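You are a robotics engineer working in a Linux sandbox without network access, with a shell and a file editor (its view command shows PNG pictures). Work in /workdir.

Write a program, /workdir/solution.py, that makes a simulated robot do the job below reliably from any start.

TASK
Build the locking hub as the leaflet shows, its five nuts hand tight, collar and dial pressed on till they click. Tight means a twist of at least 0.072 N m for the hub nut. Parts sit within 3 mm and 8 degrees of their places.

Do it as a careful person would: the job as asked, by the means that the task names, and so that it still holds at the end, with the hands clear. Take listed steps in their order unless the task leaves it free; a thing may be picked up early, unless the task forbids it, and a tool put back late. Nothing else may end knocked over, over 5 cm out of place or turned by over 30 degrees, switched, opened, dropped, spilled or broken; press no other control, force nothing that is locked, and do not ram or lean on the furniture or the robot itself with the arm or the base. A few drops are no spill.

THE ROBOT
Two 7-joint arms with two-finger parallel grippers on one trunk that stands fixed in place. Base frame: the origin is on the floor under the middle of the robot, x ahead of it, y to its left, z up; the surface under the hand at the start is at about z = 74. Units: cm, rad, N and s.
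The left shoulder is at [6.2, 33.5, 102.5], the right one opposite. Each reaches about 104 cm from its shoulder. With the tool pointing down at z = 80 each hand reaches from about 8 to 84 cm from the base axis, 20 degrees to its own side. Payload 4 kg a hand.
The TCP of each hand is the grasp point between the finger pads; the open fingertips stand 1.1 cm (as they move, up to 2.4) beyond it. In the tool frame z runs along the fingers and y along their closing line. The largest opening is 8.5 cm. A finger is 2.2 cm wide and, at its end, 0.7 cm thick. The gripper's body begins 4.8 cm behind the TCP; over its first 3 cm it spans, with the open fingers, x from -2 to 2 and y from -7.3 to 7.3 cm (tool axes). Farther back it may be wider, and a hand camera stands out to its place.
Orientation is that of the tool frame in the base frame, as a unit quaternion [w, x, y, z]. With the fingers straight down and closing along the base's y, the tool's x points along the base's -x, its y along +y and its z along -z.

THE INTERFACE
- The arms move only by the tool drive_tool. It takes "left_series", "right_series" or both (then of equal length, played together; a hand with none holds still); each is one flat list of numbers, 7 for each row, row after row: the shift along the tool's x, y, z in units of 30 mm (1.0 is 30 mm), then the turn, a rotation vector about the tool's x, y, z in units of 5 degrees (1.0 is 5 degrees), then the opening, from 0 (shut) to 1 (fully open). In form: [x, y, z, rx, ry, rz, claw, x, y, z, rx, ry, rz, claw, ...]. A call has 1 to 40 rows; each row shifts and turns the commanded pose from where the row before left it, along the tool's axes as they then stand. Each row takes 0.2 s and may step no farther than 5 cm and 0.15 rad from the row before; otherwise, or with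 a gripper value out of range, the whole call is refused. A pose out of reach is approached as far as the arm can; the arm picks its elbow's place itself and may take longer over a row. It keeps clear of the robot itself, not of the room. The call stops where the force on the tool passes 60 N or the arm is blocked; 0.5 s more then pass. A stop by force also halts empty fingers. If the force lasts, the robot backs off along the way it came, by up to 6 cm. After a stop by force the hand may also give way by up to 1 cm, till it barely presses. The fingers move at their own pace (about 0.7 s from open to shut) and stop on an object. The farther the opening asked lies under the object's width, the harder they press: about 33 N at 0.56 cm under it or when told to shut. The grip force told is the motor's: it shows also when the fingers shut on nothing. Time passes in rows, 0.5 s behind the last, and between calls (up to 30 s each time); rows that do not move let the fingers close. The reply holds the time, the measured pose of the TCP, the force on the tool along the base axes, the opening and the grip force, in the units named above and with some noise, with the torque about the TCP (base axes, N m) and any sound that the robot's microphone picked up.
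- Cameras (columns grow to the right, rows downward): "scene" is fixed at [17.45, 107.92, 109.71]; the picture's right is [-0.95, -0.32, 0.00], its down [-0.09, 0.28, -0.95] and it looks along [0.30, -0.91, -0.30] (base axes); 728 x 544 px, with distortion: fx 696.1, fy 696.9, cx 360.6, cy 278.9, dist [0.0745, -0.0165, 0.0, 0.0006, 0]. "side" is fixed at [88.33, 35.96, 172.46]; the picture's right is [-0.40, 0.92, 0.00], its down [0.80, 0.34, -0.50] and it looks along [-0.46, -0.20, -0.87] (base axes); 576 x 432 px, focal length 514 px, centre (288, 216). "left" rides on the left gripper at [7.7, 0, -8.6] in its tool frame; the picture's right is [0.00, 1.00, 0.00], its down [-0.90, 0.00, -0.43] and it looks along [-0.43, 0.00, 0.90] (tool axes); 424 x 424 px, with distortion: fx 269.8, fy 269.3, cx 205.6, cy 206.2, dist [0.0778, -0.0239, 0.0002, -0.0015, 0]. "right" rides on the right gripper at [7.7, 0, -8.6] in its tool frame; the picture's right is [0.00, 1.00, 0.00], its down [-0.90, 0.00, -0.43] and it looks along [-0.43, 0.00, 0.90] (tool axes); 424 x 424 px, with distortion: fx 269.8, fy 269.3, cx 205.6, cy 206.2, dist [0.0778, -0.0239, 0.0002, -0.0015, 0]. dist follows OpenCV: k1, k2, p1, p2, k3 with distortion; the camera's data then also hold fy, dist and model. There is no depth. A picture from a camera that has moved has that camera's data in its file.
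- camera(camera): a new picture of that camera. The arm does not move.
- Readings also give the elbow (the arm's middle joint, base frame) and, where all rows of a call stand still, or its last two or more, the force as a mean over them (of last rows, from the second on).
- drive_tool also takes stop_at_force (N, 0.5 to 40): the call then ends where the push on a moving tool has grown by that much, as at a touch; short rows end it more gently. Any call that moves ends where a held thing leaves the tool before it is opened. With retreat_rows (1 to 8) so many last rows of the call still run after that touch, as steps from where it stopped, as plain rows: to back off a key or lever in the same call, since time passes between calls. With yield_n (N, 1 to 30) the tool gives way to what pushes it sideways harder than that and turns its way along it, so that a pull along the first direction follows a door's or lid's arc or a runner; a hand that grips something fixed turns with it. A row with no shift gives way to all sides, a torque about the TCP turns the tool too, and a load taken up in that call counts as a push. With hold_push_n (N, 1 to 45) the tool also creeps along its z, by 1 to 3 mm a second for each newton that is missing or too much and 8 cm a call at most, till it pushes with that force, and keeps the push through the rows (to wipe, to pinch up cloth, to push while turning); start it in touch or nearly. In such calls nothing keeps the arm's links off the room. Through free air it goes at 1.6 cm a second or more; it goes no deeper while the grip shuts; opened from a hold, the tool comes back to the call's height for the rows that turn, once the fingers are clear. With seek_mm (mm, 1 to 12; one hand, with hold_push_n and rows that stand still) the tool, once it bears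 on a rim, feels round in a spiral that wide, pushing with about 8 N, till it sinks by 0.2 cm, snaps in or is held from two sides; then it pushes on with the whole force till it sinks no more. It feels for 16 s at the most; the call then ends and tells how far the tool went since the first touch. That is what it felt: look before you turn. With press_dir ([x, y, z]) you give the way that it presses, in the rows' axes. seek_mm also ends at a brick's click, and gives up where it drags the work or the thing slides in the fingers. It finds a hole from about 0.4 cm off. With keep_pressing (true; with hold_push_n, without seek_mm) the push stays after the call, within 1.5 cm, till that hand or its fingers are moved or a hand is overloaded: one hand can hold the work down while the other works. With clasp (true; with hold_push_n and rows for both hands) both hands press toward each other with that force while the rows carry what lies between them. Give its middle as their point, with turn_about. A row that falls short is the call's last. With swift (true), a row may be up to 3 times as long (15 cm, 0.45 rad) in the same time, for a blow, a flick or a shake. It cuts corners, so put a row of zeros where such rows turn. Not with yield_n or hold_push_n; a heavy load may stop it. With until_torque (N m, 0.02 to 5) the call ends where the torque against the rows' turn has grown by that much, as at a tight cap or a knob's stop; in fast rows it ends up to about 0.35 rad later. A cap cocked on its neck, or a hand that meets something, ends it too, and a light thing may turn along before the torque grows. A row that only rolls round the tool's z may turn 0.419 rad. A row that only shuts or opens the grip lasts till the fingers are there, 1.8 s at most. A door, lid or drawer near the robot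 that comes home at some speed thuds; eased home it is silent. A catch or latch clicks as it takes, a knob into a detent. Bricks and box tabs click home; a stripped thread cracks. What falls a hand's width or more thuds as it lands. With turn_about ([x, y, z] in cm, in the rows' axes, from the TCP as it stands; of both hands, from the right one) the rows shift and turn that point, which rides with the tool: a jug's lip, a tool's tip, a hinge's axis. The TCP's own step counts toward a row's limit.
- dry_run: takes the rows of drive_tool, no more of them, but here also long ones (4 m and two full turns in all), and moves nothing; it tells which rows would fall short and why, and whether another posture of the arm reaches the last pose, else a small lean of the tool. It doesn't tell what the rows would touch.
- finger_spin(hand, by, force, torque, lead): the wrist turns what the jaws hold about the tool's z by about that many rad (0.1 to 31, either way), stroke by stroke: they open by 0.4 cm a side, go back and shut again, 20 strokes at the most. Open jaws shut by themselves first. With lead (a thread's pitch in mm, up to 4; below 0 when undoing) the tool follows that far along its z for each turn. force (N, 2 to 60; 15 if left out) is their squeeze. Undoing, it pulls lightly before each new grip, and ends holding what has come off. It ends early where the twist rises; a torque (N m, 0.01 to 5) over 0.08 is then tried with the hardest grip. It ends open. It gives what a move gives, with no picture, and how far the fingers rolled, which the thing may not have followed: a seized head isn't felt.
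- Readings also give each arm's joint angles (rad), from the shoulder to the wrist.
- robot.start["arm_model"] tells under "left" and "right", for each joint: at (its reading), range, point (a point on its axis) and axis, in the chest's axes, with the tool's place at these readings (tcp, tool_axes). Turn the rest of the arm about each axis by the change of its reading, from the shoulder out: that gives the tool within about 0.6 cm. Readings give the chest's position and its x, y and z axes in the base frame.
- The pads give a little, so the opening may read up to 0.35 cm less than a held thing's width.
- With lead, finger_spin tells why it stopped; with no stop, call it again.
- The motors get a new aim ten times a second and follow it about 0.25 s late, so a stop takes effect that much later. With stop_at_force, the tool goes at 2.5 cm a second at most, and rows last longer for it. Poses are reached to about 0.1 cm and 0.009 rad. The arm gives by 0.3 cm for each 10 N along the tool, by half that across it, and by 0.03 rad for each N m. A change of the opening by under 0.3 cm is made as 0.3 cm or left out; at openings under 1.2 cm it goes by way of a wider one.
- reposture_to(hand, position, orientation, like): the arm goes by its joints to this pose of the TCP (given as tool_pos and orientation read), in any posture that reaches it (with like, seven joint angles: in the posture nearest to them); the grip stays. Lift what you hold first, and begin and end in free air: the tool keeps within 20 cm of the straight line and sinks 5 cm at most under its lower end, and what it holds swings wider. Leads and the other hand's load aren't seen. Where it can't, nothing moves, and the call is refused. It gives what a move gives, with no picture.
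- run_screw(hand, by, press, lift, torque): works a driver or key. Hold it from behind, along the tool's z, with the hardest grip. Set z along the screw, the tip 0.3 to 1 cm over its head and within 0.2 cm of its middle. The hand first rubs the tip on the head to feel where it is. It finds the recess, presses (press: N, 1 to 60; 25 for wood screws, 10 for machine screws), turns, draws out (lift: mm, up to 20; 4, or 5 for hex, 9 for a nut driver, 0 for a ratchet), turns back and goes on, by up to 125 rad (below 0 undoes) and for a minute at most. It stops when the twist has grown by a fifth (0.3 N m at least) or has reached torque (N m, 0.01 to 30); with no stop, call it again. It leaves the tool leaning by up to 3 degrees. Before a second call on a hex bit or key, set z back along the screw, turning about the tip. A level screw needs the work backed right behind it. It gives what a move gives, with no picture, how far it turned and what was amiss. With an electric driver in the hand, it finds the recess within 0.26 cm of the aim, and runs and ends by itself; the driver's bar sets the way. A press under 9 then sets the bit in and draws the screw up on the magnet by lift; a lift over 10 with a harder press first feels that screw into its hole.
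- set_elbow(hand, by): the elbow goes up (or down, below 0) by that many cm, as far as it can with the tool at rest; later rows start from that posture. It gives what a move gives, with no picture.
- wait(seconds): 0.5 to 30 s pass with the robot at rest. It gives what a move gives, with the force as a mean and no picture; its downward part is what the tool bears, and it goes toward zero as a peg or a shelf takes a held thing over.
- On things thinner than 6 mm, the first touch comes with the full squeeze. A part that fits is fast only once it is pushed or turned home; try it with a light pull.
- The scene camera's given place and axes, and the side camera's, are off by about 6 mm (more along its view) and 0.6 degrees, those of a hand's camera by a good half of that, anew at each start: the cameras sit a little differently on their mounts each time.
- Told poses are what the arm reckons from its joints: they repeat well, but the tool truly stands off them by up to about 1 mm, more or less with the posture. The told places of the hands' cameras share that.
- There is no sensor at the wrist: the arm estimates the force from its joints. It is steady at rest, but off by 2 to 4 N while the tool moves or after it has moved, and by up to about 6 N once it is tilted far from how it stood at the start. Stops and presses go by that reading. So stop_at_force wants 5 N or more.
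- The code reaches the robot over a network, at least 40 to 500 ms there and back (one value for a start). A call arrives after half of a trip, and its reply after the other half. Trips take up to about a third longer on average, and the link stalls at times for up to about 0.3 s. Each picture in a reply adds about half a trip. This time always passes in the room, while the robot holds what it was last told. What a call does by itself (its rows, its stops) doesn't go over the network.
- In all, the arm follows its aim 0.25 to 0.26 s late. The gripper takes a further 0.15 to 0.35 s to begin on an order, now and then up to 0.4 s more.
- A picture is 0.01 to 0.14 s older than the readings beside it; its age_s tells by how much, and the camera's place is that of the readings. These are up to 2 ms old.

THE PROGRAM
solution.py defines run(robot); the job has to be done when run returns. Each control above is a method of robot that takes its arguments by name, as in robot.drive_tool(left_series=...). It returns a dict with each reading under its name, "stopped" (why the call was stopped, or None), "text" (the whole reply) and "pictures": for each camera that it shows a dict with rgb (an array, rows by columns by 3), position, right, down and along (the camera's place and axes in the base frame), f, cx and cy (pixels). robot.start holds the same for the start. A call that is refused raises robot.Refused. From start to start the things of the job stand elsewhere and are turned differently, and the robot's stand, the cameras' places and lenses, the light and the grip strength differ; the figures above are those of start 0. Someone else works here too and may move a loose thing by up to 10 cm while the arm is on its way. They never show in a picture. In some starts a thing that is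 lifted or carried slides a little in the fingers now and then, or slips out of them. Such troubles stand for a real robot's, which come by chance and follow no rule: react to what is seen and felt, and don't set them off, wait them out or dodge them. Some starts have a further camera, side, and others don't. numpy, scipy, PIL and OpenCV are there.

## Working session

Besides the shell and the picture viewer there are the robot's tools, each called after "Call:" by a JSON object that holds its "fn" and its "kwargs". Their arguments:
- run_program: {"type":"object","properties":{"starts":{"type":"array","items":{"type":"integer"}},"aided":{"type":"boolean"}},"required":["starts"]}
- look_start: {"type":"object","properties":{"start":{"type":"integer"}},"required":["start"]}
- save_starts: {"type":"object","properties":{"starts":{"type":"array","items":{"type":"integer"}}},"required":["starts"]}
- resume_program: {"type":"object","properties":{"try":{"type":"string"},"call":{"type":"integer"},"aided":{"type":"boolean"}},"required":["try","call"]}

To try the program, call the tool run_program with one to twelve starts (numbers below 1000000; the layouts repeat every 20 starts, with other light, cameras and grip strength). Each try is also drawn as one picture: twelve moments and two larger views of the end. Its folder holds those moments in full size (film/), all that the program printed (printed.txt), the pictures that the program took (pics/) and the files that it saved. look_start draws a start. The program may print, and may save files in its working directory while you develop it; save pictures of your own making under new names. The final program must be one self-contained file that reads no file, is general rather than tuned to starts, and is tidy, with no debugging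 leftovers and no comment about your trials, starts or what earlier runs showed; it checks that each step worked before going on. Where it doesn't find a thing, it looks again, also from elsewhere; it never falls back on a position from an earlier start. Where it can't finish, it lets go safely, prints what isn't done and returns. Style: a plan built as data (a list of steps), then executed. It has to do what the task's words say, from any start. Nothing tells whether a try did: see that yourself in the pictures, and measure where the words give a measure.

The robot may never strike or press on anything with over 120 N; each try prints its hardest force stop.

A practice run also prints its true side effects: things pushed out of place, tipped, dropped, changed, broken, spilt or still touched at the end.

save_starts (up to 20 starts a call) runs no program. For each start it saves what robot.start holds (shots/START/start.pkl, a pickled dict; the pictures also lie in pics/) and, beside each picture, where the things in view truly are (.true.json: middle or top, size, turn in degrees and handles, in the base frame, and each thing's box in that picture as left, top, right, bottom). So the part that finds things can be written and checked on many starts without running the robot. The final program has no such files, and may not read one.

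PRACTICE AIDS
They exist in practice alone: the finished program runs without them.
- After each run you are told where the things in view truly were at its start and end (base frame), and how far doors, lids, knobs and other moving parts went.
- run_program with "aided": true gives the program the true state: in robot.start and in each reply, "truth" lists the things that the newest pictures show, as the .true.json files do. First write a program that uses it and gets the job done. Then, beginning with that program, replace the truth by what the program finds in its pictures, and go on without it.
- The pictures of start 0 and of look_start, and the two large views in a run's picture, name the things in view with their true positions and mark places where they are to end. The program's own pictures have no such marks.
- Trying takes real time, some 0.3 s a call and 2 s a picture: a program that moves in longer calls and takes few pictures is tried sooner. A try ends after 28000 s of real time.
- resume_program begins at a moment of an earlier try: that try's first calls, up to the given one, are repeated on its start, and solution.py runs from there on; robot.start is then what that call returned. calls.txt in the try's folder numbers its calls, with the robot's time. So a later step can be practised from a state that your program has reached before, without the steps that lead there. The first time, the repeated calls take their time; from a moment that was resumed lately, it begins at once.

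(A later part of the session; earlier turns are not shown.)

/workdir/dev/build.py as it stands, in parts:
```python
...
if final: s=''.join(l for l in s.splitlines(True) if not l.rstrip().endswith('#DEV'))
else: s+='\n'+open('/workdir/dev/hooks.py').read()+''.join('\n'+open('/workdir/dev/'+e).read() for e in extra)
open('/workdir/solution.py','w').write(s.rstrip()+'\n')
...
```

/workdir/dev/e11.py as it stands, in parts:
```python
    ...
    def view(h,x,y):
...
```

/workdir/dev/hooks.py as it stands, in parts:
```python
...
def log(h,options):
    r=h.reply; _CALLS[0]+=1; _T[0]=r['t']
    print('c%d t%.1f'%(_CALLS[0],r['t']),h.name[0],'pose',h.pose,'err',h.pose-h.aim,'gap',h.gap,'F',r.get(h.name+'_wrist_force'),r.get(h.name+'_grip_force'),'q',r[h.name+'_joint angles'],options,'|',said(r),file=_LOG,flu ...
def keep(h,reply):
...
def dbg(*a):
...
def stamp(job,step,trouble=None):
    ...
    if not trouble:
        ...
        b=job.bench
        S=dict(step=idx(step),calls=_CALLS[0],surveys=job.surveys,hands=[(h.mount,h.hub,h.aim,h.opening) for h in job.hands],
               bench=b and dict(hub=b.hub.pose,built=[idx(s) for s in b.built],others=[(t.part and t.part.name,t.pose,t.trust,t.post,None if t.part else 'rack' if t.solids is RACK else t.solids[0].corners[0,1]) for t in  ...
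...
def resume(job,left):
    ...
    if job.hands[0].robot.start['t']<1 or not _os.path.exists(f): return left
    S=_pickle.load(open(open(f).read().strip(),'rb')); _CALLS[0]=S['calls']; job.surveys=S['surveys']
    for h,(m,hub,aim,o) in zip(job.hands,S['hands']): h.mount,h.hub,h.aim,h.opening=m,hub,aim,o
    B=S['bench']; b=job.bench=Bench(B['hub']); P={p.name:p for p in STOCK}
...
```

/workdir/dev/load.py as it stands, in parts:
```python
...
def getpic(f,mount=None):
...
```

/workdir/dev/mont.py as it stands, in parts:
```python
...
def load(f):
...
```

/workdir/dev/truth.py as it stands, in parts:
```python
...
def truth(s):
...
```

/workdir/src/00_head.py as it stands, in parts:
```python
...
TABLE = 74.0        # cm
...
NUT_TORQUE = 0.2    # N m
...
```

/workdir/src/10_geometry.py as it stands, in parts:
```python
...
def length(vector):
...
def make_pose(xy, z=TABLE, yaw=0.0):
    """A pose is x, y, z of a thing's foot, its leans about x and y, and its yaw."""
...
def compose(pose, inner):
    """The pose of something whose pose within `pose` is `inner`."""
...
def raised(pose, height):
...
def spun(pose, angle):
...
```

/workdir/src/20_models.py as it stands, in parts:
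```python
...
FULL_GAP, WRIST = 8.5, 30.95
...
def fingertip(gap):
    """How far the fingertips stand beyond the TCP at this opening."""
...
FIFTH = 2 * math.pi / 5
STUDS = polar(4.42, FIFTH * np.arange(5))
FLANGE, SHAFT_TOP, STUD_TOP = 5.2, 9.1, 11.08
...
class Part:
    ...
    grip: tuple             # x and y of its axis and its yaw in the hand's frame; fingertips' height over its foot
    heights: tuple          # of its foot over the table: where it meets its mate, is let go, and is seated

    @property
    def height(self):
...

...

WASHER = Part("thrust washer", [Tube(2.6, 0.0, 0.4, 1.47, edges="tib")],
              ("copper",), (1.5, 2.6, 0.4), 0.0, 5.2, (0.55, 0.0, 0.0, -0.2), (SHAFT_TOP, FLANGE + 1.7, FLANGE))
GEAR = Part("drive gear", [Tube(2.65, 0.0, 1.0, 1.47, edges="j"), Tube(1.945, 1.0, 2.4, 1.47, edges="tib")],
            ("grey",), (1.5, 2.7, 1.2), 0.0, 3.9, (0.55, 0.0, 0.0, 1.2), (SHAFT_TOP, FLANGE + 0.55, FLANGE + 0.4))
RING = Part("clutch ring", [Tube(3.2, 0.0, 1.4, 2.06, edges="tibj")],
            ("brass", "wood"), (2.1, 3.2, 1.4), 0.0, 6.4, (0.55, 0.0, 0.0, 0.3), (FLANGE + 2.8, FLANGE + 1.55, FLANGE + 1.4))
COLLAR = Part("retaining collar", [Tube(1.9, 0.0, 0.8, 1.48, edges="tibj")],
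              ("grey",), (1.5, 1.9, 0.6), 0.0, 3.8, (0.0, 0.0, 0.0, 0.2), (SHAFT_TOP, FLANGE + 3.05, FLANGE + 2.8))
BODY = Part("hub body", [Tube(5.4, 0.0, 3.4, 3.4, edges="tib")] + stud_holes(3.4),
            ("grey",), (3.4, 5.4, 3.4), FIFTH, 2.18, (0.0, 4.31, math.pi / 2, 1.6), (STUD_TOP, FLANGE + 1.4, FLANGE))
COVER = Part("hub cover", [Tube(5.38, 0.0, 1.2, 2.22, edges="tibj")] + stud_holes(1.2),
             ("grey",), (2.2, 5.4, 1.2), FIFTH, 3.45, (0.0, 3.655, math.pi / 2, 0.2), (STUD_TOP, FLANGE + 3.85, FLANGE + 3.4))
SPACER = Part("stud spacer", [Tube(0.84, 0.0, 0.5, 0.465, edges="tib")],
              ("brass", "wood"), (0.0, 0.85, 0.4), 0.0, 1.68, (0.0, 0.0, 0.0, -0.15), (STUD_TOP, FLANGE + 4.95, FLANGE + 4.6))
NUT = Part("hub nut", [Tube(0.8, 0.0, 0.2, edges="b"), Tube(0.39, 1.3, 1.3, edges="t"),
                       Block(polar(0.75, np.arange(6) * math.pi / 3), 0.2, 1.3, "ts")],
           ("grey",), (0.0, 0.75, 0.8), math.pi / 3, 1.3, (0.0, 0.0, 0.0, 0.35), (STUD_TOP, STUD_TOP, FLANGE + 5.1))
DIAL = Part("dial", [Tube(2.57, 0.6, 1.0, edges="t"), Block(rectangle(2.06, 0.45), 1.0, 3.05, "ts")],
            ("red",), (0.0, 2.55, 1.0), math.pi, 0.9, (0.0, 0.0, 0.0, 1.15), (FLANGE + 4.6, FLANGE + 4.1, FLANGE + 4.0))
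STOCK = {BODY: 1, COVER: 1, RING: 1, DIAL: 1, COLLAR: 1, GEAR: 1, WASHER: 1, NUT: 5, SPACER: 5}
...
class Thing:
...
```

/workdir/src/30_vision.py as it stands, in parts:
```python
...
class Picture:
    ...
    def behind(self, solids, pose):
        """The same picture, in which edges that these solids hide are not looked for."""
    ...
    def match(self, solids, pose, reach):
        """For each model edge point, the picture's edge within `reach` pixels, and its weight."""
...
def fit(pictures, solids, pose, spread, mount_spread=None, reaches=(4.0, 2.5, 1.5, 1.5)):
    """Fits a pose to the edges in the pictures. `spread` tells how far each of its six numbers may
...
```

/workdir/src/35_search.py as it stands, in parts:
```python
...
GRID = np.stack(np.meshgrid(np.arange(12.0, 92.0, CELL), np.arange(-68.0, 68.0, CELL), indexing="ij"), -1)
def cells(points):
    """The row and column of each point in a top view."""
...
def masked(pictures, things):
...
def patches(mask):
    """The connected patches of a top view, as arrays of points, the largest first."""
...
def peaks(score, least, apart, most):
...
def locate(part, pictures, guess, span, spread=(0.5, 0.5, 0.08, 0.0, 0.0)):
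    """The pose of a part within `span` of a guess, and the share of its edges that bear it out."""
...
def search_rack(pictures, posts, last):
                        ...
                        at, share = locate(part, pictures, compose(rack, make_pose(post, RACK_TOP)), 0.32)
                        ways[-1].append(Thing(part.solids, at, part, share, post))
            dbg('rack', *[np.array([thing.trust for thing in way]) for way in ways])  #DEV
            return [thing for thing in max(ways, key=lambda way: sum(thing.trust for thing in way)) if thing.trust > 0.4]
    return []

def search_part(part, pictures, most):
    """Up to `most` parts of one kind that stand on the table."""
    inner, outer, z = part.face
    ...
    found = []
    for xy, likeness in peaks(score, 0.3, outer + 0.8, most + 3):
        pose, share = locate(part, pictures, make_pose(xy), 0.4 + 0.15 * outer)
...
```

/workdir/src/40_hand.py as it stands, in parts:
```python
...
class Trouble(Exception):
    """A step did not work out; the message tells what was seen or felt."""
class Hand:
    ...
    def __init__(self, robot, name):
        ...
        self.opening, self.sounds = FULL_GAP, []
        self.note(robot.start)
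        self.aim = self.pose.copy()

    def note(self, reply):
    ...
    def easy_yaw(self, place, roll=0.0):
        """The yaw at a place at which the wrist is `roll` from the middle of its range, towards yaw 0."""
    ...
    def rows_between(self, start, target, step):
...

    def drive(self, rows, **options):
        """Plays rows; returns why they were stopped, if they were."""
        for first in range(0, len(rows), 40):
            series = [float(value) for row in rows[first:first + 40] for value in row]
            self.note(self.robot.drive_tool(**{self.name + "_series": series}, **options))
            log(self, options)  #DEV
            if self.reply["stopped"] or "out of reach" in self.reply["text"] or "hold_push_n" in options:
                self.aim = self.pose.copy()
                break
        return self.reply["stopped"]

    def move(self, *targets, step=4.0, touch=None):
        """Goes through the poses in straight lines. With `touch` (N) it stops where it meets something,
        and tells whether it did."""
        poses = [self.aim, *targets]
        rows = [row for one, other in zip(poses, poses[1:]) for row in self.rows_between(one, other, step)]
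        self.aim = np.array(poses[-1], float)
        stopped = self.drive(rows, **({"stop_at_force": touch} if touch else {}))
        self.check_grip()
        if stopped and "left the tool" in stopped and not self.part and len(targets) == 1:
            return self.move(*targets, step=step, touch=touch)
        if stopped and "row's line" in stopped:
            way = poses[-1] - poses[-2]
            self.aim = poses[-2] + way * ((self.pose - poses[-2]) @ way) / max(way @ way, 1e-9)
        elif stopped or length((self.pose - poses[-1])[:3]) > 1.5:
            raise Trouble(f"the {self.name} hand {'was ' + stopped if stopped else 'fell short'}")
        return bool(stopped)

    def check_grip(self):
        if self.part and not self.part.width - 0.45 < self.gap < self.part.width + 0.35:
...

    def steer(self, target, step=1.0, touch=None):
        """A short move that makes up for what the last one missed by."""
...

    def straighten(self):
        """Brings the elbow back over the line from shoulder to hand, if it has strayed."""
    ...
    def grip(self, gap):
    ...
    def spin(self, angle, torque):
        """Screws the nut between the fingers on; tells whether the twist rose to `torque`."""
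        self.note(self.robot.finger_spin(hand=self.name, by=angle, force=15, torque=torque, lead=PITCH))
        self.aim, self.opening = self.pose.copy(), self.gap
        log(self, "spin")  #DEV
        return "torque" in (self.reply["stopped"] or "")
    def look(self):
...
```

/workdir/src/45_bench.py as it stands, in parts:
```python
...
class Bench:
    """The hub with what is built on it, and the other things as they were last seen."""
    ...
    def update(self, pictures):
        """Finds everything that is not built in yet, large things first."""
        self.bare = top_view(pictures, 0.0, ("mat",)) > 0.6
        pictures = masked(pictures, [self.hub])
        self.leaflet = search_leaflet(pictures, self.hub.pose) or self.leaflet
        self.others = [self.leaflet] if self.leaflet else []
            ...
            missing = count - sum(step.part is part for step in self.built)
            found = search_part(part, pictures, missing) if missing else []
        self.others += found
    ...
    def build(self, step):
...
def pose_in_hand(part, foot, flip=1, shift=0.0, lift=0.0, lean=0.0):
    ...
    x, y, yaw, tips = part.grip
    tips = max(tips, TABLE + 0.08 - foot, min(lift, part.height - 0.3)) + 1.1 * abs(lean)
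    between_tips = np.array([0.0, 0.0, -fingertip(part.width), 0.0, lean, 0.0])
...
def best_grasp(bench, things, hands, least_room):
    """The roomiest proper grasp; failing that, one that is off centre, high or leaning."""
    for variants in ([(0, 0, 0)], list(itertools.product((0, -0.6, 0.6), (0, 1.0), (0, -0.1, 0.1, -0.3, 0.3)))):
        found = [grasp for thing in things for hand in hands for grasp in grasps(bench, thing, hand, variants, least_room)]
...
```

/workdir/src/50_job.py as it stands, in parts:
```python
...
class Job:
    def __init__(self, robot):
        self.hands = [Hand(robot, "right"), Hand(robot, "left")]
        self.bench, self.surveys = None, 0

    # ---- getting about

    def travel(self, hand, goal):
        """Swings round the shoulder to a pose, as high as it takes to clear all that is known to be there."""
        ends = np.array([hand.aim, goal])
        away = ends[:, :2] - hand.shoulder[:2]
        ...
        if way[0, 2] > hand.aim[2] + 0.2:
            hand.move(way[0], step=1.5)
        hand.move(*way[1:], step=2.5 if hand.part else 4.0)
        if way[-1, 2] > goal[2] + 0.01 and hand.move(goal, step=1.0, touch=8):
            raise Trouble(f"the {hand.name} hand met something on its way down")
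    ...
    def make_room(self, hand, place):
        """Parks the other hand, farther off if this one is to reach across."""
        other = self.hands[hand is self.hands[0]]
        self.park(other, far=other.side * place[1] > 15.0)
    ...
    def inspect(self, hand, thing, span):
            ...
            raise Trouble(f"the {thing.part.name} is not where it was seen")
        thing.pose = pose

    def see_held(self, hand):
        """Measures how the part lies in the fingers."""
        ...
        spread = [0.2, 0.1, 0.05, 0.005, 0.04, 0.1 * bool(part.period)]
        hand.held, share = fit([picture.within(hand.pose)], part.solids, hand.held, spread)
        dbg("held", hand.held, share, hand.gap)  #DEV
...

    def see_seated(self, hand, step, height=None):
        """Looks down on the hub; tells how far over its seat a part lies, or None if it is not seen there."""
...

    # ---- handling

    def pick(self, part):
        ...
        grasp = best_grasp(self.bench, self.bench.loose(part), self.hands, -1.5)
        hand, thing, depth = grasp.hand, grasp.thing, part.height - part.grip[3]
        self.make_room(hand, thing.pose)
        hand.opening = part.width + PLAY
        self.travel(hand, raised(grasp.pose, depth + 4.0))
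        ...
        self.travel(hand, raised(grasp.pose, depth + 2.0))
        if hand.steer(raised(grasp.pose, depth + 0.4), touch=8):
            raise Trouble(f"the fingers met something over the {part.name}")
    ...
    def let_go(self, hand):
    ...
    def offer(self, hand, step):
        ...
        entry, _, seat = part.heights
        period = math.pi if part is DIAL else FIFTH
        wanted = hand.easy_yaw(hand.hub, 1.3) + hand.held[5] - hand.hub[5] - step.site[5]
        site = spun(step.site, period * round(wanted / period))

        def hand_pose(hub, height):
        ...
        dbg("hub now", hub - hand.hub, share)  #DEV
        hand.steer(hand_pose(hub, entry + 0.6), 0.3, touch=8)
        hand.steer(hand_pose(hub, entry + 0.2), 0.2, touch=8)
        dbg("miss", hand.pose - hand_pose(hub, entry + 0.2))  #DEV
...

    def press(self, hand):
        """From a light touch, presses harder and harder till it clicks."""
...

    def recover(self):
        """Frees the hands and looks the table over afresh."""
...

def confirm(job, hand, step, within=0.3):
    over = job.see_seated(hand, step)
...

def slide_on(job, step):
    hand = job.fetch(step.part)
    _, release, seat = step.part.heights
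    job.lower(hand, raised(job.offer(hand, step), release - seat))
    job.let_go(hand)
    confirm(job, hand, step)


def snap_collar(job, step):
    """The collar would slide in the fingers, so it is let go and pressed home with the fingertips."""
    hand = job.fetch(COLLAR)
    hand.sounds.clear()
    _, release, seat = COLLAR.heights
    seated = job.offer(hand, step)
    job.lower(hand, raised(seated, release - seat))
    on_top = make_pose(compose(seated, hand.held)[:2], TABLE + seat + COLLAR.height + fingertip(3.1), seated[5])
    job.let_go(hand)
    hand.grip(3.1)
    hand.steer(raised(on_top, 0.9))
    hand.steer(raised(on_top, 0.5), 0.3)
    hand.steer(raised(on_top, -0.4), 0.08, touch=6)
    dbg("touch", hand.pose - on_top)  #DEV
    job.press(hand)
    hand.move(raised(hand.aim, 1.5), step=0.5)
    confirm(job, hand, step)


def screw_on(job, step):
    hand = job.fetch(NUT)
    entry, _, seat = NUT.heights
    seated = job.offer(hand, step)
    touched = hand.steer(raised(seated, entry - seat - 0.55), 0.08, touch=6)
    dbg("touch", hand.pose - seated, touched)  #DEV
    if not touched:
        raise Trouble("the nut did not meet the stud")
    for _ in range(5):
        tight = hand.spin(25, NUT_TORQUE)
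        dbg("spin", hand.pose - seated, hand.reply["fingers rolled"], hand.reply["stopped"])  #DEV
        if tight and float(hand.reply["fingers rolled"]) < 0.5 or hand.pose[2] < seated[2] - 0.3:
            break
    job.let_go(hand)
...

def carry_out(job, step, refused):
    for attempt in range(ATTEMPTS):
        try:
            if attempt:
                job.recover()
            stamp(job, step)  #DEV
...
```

```bash
cd /workdir; cat > dev/st.py <<'E'
import sys,re,glob,numpy as np
from collections import defaultdict
np.set_printoptions(suppress=True,linewidth=200,precision=2)
S=defaultdict(list)
def vec(s): return np.array(s.split(),float)
for f in sorted(sum([glob.glob(f'/workdir/runs/{a}*/motion.txt') for a in sys.argv[1:]],[])):
    step=''; run=f.split('/')[-2]; prev=None
    for l in open(f):
        if l.startswith('## '): step=re.search(r't [\d.]+ (\w+ ?\w*)',l).group(1).replace(' onto','').replace(' tight','').replace(' pressed',''); prev=None; continue
        m=re.match(r'# \[(\d+)\] (held|seated|seen|lowered|miss|touch|hub now|spin)[a-z ]*\[([^\]]*)\](?: \[[^\]]*\])? ?([\d.]+)?',l)
        if m:
            v=vec(m.group(3)); sh=float(m.group(4) or 0); S[m.group(2),step].append((*v,sh))
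            if m.group(2)=='held':
                if prev is not None and (np.abs(v-prev)[:3].max()>.07 or np.abs(v-prev)[3:].max()>.03): print('jump',run,m.group(1),step,v-prev,sh)
                prev=v
        if 'seek_mm' in l: print('seek',run,step,l.split('|')[1][:110].strip())
for k in sorted(S):
    a=np.array(S[k])
    if k[0]=='seen': print(k,len(a),'share',np.percentile(a[:,6],[0,10,50]))
    elif k[0] not in('miss','hub now','spin'): print(k,len(a),'min',a.min(0)[:5],'max',a.max(0)[:5],'share',np.percentile(a[:,6],[0,10,50]))
E
python dev/st.py 015; grep -h "spin \[" runs/015_start66/motion.txt | cut -c1-130
```

```text
jump 015_start62 47 retaining collar [ 0.08 -0.    0.   -0.   -0.    0.  ] 0.701
jump 015_start65 39 retaining collar [ 0.07  0.01  0.01  0.   -0.03  0.  ] 0.68
seek 015_start65 hub body the left tool went since the first touch: [-0.04, 0.04, -2.83] stopped in row 3 (left hand): it sank and bear
seek 015_start65 spacer the right tool went since the first touch: [-0.06, -0.08, -1.08] stopped in row 3 (right hand): it sank and b
jump 015_start65 111 nut [ 0.   -0.01  0.    0.   -0.01  0.03] 0.769
jump 015_start66 51 hub cover [-0.12 -0.02  0.06  0.    0.    0.  ] 0.595
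jump 015_start66 113 nut [-0.66 -0.01 -0.11  0.    0.    0.01] 0.791
seek 015_start68 hub body the left tool went since the first touch: [-0.07, -0.07, 0.0]
('held', 'clutch ring') 15 min [ 0.53 -0.02 -2.13 -0.   -0.02] max [ 0.63  0.01 -2.1   0.   -0.  ] share [0.64 0.65 0.68]
('held', 'dial') 12 min [-0.16 -0.01 -3.67 -0.   -0.02] max [ 0.03  0.03 -3.57 -0.    0.04] share [0.73 0.75 0.84]
('held', 'drive gear') 18 min [ 0.49 -0.05 -3.54 -0.   -0.04] max [ 0.63  0.03 -3.43  0.   -0.01] share [0.49 0.51 0.56]
('held', 'hub body') 12 min [-0.03 -4.34 -4.06 -0.   -0.02] max [ 0.02  4.34 -4.    0.   -0.01] share [0.64 0.67 0.76]
('held', 'hub cover') 12 min [-0.07 -3.71 -2.58 -0.   -0.01] max [ 0.1   3.71 -2.45  0.    0.02] share [0.51 0.53 0.57]
('held', 'nut') 64 min [-0.19 -0.03 -2.9  -0.   -0.03] max [ 0.7   0.02 -2.74 -0.    0.02] share [0.51 0.66 0.74]
('held', 'retaining collar') 15 min [-0.02 -0.03 -2.51  0.   -0.07] max [ 0.1   0.01 -2.45  0.   -0.02] share [0.51 0.6  0.7 ]
('held', 'spacer') 60 min [-0.06 -0.03 -2.53 -0.   -0.03] max [ 0.14  0.04 -2.42 -0.    0.01] share [0.66 0.71 0.81]
('held', 'thrust washer') 18 min [ 0.52 -0.04 -2.18 -0.   -0.02] max [ 0.69  0.04 -2.04  0.    0.01] share [0.65 0.66 0.74]
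('lowered', 'clutch ring') 5 min [-0.05 -0.09 -0.   -0.01 -0.  ] max [0.05 0.03 0.09 0.   0.  ] share [0. 0. 0.]
('lowered', 'dial') 4 min [-0.03 -0.   -0.    0.   -0.  ] max [-0.01  0.07  0.07  0.01  0.  ] share [0. 0. 0.]
('lowered', 'drive gear') 6 min [-0.03 -0.03 -0.02 -0.01 -0.  ] max [0.05 0.02 0.16 0.   0.01] share [0. 0. 0.]
('lowered', 'hub body') 6 min [-0.06 -0.08 -0.17 -0.04 -0.  ] max [0.04 0.01 2.62 0.01 0.01] share [0. 0. 0.]
('lowered', 'hub cover') 4 min [-0.03 -0.03 -0.06 -0.    0.  ] max [0.07 0.02 0.16 0.01 0.01] share [0. 0. 0.]
('lowered', 'retaining collar') 5 min [ 0.01 -0.01 -0.07 -0.01 -0.01] max [ 0.03  0.08  0.02  0.   -0.  ] share [0. 0. 0.]
('lowered', 'spacer') 21 min [-0.05 -0.11 -0.07 -0.01 -0.01] max [0.07 0.06 0.74 0.01 0.  ] share [0. 0. 0.]
('lowered', 'thrust washer') 6 min [-0.09 -0.08 -0.03 -0.01 -0.  ] max [0.07 0.02 0.04 0.   0.  ] share [0. 0. 0.]
('seated', 'clutch ring') 5 min [-0.03 -0.   -0.13 -0.02 -0.02] max [ 0.01  0.01  0.01 -0.    0.01] share [0.62 0.67 0.73]
('seated', 'dial') 2 min [-0.01 -0.01 -0.05 -0.01 -0.01] max [-0.    0.02  0.03  0.01 -0.01] share [0.88 0.88 0.89]
('seated', 'drive gear') 6 min [-0.01 -0.01 -0.19 -0.01 -0.01] max [-0.    0.01 -0.01  0.01  0.  ] share [0.37 0.45 0.63]
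('seated', 'hub body') 4 min [-0.04 -0.04 -0.04  0.01 -0.01] max [-0.01 -0.01  0.01  0.01  0.  ] share [0.81 0.81 0.83]
('seated', 'hub cover') 4 min [-0.03 -0.01 -0.01 -0.02  0.01] max [-0.01  0.03  0.06  0.    0.02] share [0.63 0.64 0.67]
('seated', 'nut') 20 min [-0.01 -0.01 -0.06 -0.   -0.01] max [0.01 0.01 0.13 0.01 0.01] share [0.62 0.66 0.72]
('seated', 'retaining collar') 4 min [-0. -0. -0.  0. -0.] max [ 0.    0.    0.04  0.   -0.  ] share [0.69 0.75 0.9 ]
('seated', 'spacer') 20 min [-0.01 -0.   -0.14 -0.   -0.  ] max [ 0.01  0.01  0.15 -0.    0.  ] share [0.53 0.61 0.69]
('seated', 'thrust washer') 6 min [-0.02 -0.01 -0.14 -0.01 -0.01] max [-0.01  0.02 -0.05 -0.   -0.  ] share [0.91 0.92 0.94]
('seen', 'clutch ring') 10 share [0.62 0.66 0.76]
('seen', 'dial') 8 share [0.8  0.8  0.86]
('seen', 'drive gear') 12 share [0.51 0.61 0.72]
('seen', 'hub body') 8 share [0.68 0.71 0.76]
('seen', 'hub cover') 8 share [0.6  0.6  0.68]
('seen', 'nut') 45 share [0.   0.7  0.78]
('seen', 'retaining collar') 10 share [0.56 0.62 0.71]
('seen', 'spacer') 41 share [0.42 0.59 0.69]
('seen', 'thrust washer') 16 share [0.61 0.66 0.79]
('touch', 'nut') 21 min [-0.03 -0.11  0.59 -0.   -0.01] max [0.08 0.08 1.01 0.01 0.01] share [0. 0. 0.]
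('touch', 'retaining collar') 5 min [-0.06 -0.07  0.12  0.   -0.  ] max [0.08 0.03 0.16 0.01 0.01] share [0. 0. 0.]
# [88] spin [ 0.024 -0.098  0.332  0.01   0.    -4.534] 17.104 None
# [88] spin [ 0.034 -0.068  0.042  0.01  -0.002 -3.485] 15.045 the twist at the wrist rose to the torque asked for
# [88] spin [ 0.034 -0.048  0.032  0.011 -0.004 -3.557] 0.035 the twist at the wrist rose to the torque asked for
# [94] spin [ 0.02  -0.159  0.51  -0.003  0.005 -4.542] 17.104 None
# [94] spin [ 0.02  -0.179  0.22  -0.005  0.012 -3.541] 15.045 the twist at the wrist rose to the torque asked for
# [94] spin [ 0.01  -0.169  0.22  -0.004  0.007 -3.597] 0.017 the twist at the wrist rose to the torque asked for
# [100] spin [-0.022  0.06   0.573  0.004 -0.006 -2.1  ] 14.661 None
# [100] spin [ 0.018  0.05   0.173 -0.011 -0.006 -2.1  ] 15.708 None
# [100] spin [ 0.018  0.07   0.123 -0.007 -0.009 -1.006] 2.513 the twist at the wrist rose to the torque asked for
# [100] spin [ 0.048  0.07   0.143 -0.005 -0.009 -1.054] 0.035 the twist at the wrist rose to the torque asked for
# [106] spin [ 0.051 -0.131  0.637 -0.01  -0.006 -2.275] 14.835 None
# [106] spin [ 0.061 -0.081  0.407 -0.009  0.    -2.282] 15.708 None
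# [106] spin [ 0.011 -0.111  0.317 -0.015 -0.011  0.492] 4.102 the twist at the wrist rose to the torque asked for
# [106] spin [ 0.011 -0.071  0.317 -0.016 -0.01   0.45 ] 0.035 the twist at the wrist rose to the torque asked for
# [115] spin [ 0.053 -0.005  0.473 -0.    -0.004 -2.267] 14.835 None
# [115] spin [ 0.043  0.015  0.113  0.004  0.003 -2.269] 15.708 None
# [115] spin [ 0.023 -0.005  0.073  0.001 -0.002 -0.381] 2.077 the twist at the wrist rose to the torque asked for
# [115] spin [ 0.033  0.005  0.093  0.001 -0.002 -0.42 ] 0.035 the twist at the wrist rose to the torque asked for
```

```bash
cd /workdir && python - <<'E'
p='src/40_hand.py'; s=open(p).read()
s=s.replace('''        self.note(robot.start)
        self.aim = self.pose.copy()
''','''        self.note(robot.start)
''')
a=s.index('    def drive(self'); b=s.index('    def check_grip(')
s=s[:a]+'''    def drive(self, rows, **options):
        """Plays rows; returns why they were stopped, if they were."""
        for first in range(0, len(rows), 40):
            series = [float(value) for row in rows[first:first + 40] for value in row]
            self.note(self.robot.drive_tool(**{self.name + "_series": series}, **options))
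            log(self, options)  #DEV
            if self.reply["stopped"] or "out of reach" in self.reply["text"]:
                break
        return self.reply["stopped"] or ""

    def move(self, *targets, step=1.0, touch=None):
        """Goes through the poses in straight lines, `step` cm a row. With `touch` (N) it stops where
        it meets something, and tells whether it did."""
        poses = [self.pose, *targets]
        rows = [row for one, other in zip(poses, poses[1:]) for row in self.rows_between(one, other, step)]
        self.goal = targets[-1]  #DEV
        stopped = self.drive(rows, **({"stop_at_force": touch} if touch else {}))
        self.check_grip()
        if "left the tool" in stopped and not self.part and len(targets) == 1:
            return self.move(*targets, step=step, touch=touch)
        if stopped and not (touch and "force" in stopped):
            raise Trouble(f"the {self.name} hand was {stopped}")
        if "out of reach" in self.reply["text"] and length((self.pose - targets[-1])[:3]) > 1.0:
            raise Trouble(f"the {self.name} hand fell short")
        return bool(stopped)

'''+s[b:]
a=s.index('    def steer('); b=s.index('    def straighten(')
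s=s[:a]+s[b:]
s=s.replace('''        self.aim, self.opening = self.pose.copy(), self.gap
''','''        self.opening = self.gap
''').replace('self.aim','self.pose')
open(p,'w').write(s)

p='src/45_bench.py'; s=open(p).read()
s=s.replace('''    tips = max(tips, TABLE + 0.08 - foot, min(lift, part.height - 0.3)) + 1.1 * abs(lean)''','''    tips = max(min(tips + lift, part.height - 0.3), TABLE + 0.08 - foot) + 1.1 * abs(lean)''')
s=s.replace('(0, -0.6, 0.6), (0, 1.0),','(0, -0.6, 0.6), (0, 0.65),')
open(p,'w').write(s)

p='src/35_search.py'; s=open(p).read()
s=s.replace('''def search_part(part, pictures, most):
    """Up to `most` parts of one kind that stand on the table."""''','''def search_part(part, pictures, most, mat):
    """Up to `most` parts of one kind that stand on the mat, of which `mat` is the outline in a top view."""''')
s=s.replace("peaks(score, 0.3, outer + 0.8, most + 3)","peaks(score * mat, 0.3, outer + 0.8, most + 3)")
s=s.replace("ways[-1].append(Thing(part.solids, at, part, share, post))","ways[-1].append(Thing(part.solids, at, part, (1 + share) / 2, post))").replace("if thing.trust > 0.4]","if thing.trust > 0.68]")
open(p,'w').write(s)
p='src/45_bench.py'; s=open(p).read()
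s=s.replace('''        pictures = masked(pictures, [self.hub])
''','''        mat = np.zeros(GRID.shape[:2], np.uint8)
        cv2.fillConvexPoly(mat, cv2.convexHull(cells(patches(self.bare)[0])[:, ::-1].astype(np.int32)), 1)
        pictures = masked(pictures, [self.hub])
''').replace("search_part(part, pictures, missing)","search_part(part, pictures, missing, mat)")
open(p,'w').write(s)

p='src/50_job.py'; s=open(p).read()
s=s.replace('hand.aim','hand.pose').replace('hand.steer(','hand.move(')
s=s.replace('hand.move(raised(hand.pose, part.height + 1.0), step=1.0)','hand.move(raised(hand.pose, part.height + 1.0))').replace('hand.move(goal, step=1.0, touch=8)','hand.move(goal, touch=8)')
s=s.replace('hand.move(grasp.pose, 0.4, touch=8) and hand.pose[2] > grasp.pose[2] + 0.2:','''XX''')
s=s.replace('''        if XX
''','''        hand.move(grasp.pose, step=0.4, touch=8)
        if hand.pose[2] > grasp.pose[2] + 0.25:
''')
s=s.replace('entry + 0.6), 0.3,','entry + 0.6), step=0.3,').replace('entry + 0.2), 0.2,','entry + 0.2), step=0.2,').replace('hand.move(target, 0.2, touch=10)','hand.move(target, step=0.2, touch=10)')
s=s.replace('''        if hand.move(raised(grasp.pose, depth + 0.4), touch=8):
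            raise Trouble(f"the fingers met something over the {part.name}")
''','''        hand.move(raised(grasp.pose, depth + 0.4), touch=8)
''')
s=s.replace('''        thing.pose = pose

''','''        thing.pose = np.r_[pose[:2], thing.pose[2:5], pose[5]]

''')
s=s.replace("hand.pose[2] < 107.0","hand.pose[2] < 106.8")
a=s.index('    def see_seated'); b=s.index('    # ---- handling')
s=s[:a]+'''    def see_on_mate(self, hand, step, heights):
        """Looks down on the hub. Returns the part's pose if it is seen on its mate at one of these heights."""
        part, hub = step.part, self.bench.hub
        self.make_room(hand, hand.hub)
        hand.opening = FULL_GAP
        place = compose(hand.hub, step.site)[:2]
        for roll in (1.3, 0.0):
            self.travel(hand, make_pose(place, TABLE + 16.5, hand.easy_yaw(place, roll)))
            picture = hand.look()
            base, _ = fit([picture], hub.solids, hand.hub, [0.1, 0.1, 0.03, 0, 0, 0.005], reaches=(2.5, 1.5, 1.5))
            pose, share = max((locate(part, [picture.behind(hub.solids, base)], compose(base, raised(step.site, height)),
                                      0.0, (0.03, 0.03, 0.3, 0.02, 0.02)) for height in heights), key=lambda each: each[1])
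            dbg("seated", part.name, pose - compose(base, raised(step.site, part.heights[2])), share)  #DEV
            if share > part.least_share:
                return pose
        return None

'''+s[b:]
a=s.index('    def press(self'); b=s.index('    def recover(self')
s=s[:a]+s[b:]
s=s.replace('''        period = math.pi if part is DIAL else FIFTH
        wanted = hand.easy_yaw(hand.hub, 1.3) + hand.held[5] - hand.hub[5] - step.site[5]
        site = spun(step.site, period * round(wanted / period))
''','''        site = step.site_near(hand.easy_yaw(hand.hub, 1.3) + hand.held[5] - hand.hub[5])
''').replace('''        self.bench, self.surveys = None, 0
''','''        self.bench, self.surveys = None, 0
        self.hand, self.again = self.hands[0], False
''').replace('''        hand, thing, depth = grasp.hand, grasp.thing, part.height - part.grip[3]
''','''        hand, thing, depth = grasp.hand, grasp.thing, part.height - part.grip[3]
        self.hand = hand
''').replace('''        other = self.hands[hand is self.hands[0]]''','''        other = self.hands[hand is self.hands[0]]''')
a=s.index('def confirm('); b=s.index('def carry_out(')
s=s[:a]+'''def slide_on(job, step):
    """Slides a part over the shaft or the studs, lets it go, and sees that it has settled."""
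    _, release, seat = step.part.heights
    if not (job.again and job.see_on_mate(job.hand, step, [seat]) is not None):
        hand = job.fetch(step.part)
        hand.sounds.clear()
        job.lower(hand, raised(job.offer(hand, step), release - seat))
        job.let_go(hand)
        pose = job.see_on_mate(hand, step, [seat])
        if pose is None or pose[2] > TABLE + seat + 0.4:
            raise Trouble(f"the {step.part.name} is not seen on its seat")
    job.bench.build(step)


def press_home(job, step):
    """Presses on the part with both fingertips, harder and harder, till it clicks."""
    hand, (gap, height) = job.hand, step.part.pressed
    site = step.site_near(hand.easy_yaw(hand.hub, 1.3) - hand.hub[5])
    on_top = compose(hand.hub, raised(site, step.part.heights[2] + height + fingertip(gap)))
    for force, pace in ((25, 0.2), (40, 0.2), (40, 0.5)):
        if "snap" in hand.sounds:
            break
        hand.opening = gap
        if hand.pose[2] > on_top[2] + 3.0:
            job.travel(hand, raised(on_top, 4.5))
        hand.move(raised(on_top, 1.2), touch=8)
        hand.move(raised(on_top, 0.5), step=0.3, touch=8)
        hand.move(raised(on_top, -4.0), step=pace, touch=force)
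        dbg("press", force, hand.pose - on_top, hand.sounds[-1])  #DEV
        hand.move(raised(hand.pose, 1.8), step=0.5)
    hand.move(raised(hand.pose, 1.5))
    if "snap" not in hand.sounds:
        raise Trouble("no click was heard")


def start_nut(job, step):
    """Sets a nut on the stud's tip and screws it on by two turns or so."""
    entry, _, seat = NUT.heights
    heights = np.arange(seat, entry, 0.15)
    if not (job.again and job.see_on_mate(job.hand, step, heights) is not None):
        hand = job.fetch(NUT)
        seated = job.offer(hand, step)
        hand.move(raised(seated, entry - seat - 1.2), step=0.08, touch=6)
        dbg("touch", hand.pose - seated)  #DEV
        if not 0.4 < hand.pose[2] - seated[2] < 1.2:
            raise Trouble("the nut does not bear on the stud's tip")
        hand.spin(15, NUT_TORQUE)
        hand.part = None
    job.bench.build(step)


def tighten(job, step):
    """Screws the nut down till a fresh grip, at the full twist, no longer turns it."""
    hand, (entry, _, seat) = job.hand, NUT.heights
    seated = TABLE + seat + NUT.grip[3] + fingertip(NUT.width)
    for _ in range(5):
        tight = hand.spin(25, NUT_TORQUE) and float(hand.reply["fingers rolled"]) < 0.5
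        dbg("spin", hand.pose - [0, 0, seated, 0, 0, 0], hand.reply["fingers rolled"], hand.reply["stopped"])  #DEV
        if tight or hand.pose[2] < seated - 0.3:
            break
    hand.move(raised(hand.pose, 2.5))
    pose = job.see_on_mate(hand, step, [seat])
    if not tight or pose is None or pose[2] > TABLE + seat + 0.3:
        raise Trouble("the nut did not come tight on its seat")


@dataclass(frozen=True, eq=False)
class Step:
    title: str
    action: object
    part: Part = None
    site: np.ndarray = None     # in the hub's frame

    def site_near(self, yaw):
        """The site, turned as near to this yaw as the studs or the dial's bar allow."""
        period = math.pi if self.part is DIAL else FIFTH
        return spun(self.site, period * round((yaw - self.site[5]) / period))


ON_SHAFT, ON_STUD = make_pose((0.0, 0.0), 0.0), [make_pose(stud, 0.0) for stud in STUDS]
PLAN = [
    Step("find the hub and the parts", find_things),
    Step("thrust washer onto the shaft", slide_on, WASHER, ON_SHAFT),
    Step("drive gear onto the shaft", slide_on, GEAR, ON_SHAFT),
    Step("clutch ring onto the gear", slide_on, RING, ON_SHAFT),
    Step("retaining collar onto the shaft", slide_on, COLLAR, ON_SHAFT),
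    Step("press the collar till it clicks", press_home, COLLAR, ON_SHAFT),
    Step("hub body over the studs", slide_on, BODY, ON_SHAFT),
    Step("hub cover over the studs", slide_on, COVER, ON_SHAFT),
    *[Step(f"spacer onto stud {k + 1}", slide_on, SPACER, ON_STUD[k]) for k in range(5)],
    *[step for k in (0, 2, 4, 1, 3) for step in (Step(f"nut onto stud {k + 1}", start_nut, NUT, ON_STUD[k]),
                                                 Step(f"tighten nut {k + 1}", tighten, NUT, ON_STUD[k]))],
    Step("dial into the cover", slide_on, DIAL, spun(ON_SHAFT, math.pi / 2)),
    Step("press the dial till it clicks", press_home, DIAL, spun(ON_SHAFT, math.pi / 2)),
]


'''+s[b:]
s=s.replace('''            if attempt:
                job.recover()''','''            job.again = attempt > 0
            if job.again:
                job.recover()''')
s=s.replace("share > part.least_share","share > 0.33")
open(p,'w').write(s)
p='src/20_models.py'; s=open(p).read()
s=s.replace('''is let go, and is seated
''','''is let go, and is seated
    pressed: tuple = None   # the fingers' gap and the height over its foot at which they press it home
''')
s=s.replace("FLANGE + 3.05, FLANGE + 2.8))","FLANGE + 3.05, FLANGE + 2.8), (3.1, 0.8))").replace("FLANGE + 4.1, FLANGE + 4.0))","FLANGE + 4.15, FLANGE + 4.0), (1.8, 1.0))")
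open(p,'w').write(s)
p='dev/hooks.py'; s=open(p).read()
s=s.replace("h.pose-h.aim","h.pose-getattr(h,'goal',h.pose)").replace("h.mount,h.hub,h.aim,h.opening) for","h.mount,h.hub,h.sounds,h.opening) for").replace("h.mount,h.hub,h.aim,h.opening=m","h.mount,h.hub,h.sounds,h.opening=m").replace("surveys=job.surveys,","surveys=job.surveys,hand=job.hands.index(job.hand),").replace("job.surveys=S['surveys']","job.surveys=S['surveys']; job.hand=job.hands[S['hand']]")
open(p,'w').write(s)
E
grep -n "aim\|steer" src/*.py; grep -h "heard" runs/015*/motion.txt | sed 's/.*heard/heard/' | sort | uniq -c; grep -h "press 24\|lowered" runs/015_start66/motion.txt | tail -3; cat > dev/t10.py <<'E'
import load,sys
from load import *
from truth import truth
load.dbg=lambda *a:None
for d in sorted(glob.glob('/workdir/runs/'+sys.argv[1]+'*')):
    s=int(d.split('start')[-1]); cal={}
    for k in range(17,30):
        r=pickle.load(open(f'{d}/p{k:03d}.pkl','rb')); 
    f=sorted(glob.glob(d+'/state*.pkl'))
    if len(f)<2: continue
    S=pickle.load(open(f[1],'rb')); M={'right':S['hands'][0][0],'left':S['hands'][1][0]}
    pics=[getpic(f'{d}/p{k:03d}.pkl',M[pickle.load(open(f'{d}/p{k:03d}.pkl','rb'))['hand']]) for k in range(6)]
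    b=Bench(S['bench']['hub']); b.update(pics); T=truth(s%20); out=[]
    for t in b.others:
        if t.part and t.part is not DIAL:
            e=min(length(t.pose[:2]-q['centre'][:2]) for q in T if q['name']==t.part.name)
            if e>.5: out.append((t.part.name,t.pose[:2],round(float(t.trust),2),round(e,1)))
    print(s,len(b.others),out,'min trust',round(min(float(t.trust) for t in b.others),2))
E
cd dev; python t10.py 015
```

```text
      9 heard: snap
# [82] lowered [ 0.022  0.029  0.    -0.005 -0.005 -0.006]
# [121] lowered [-0.034  0.072  0.038  0.001 -0.002 -0.004]
# [121] press 24 [ 0.009 -0.09  -0.077  0.003  0.002 -0.002] snap
62 20 [('stud spacer', array([ 86.337, -21.574]), 0.65, 32.3)] min trust 0.65
64 19 [] min trust 0.75
65 19 [] min trust 0.8
66 19 [] min trust 0.76
67 19 [] min trust 0.8
68 19 [] min trust 0.7
```

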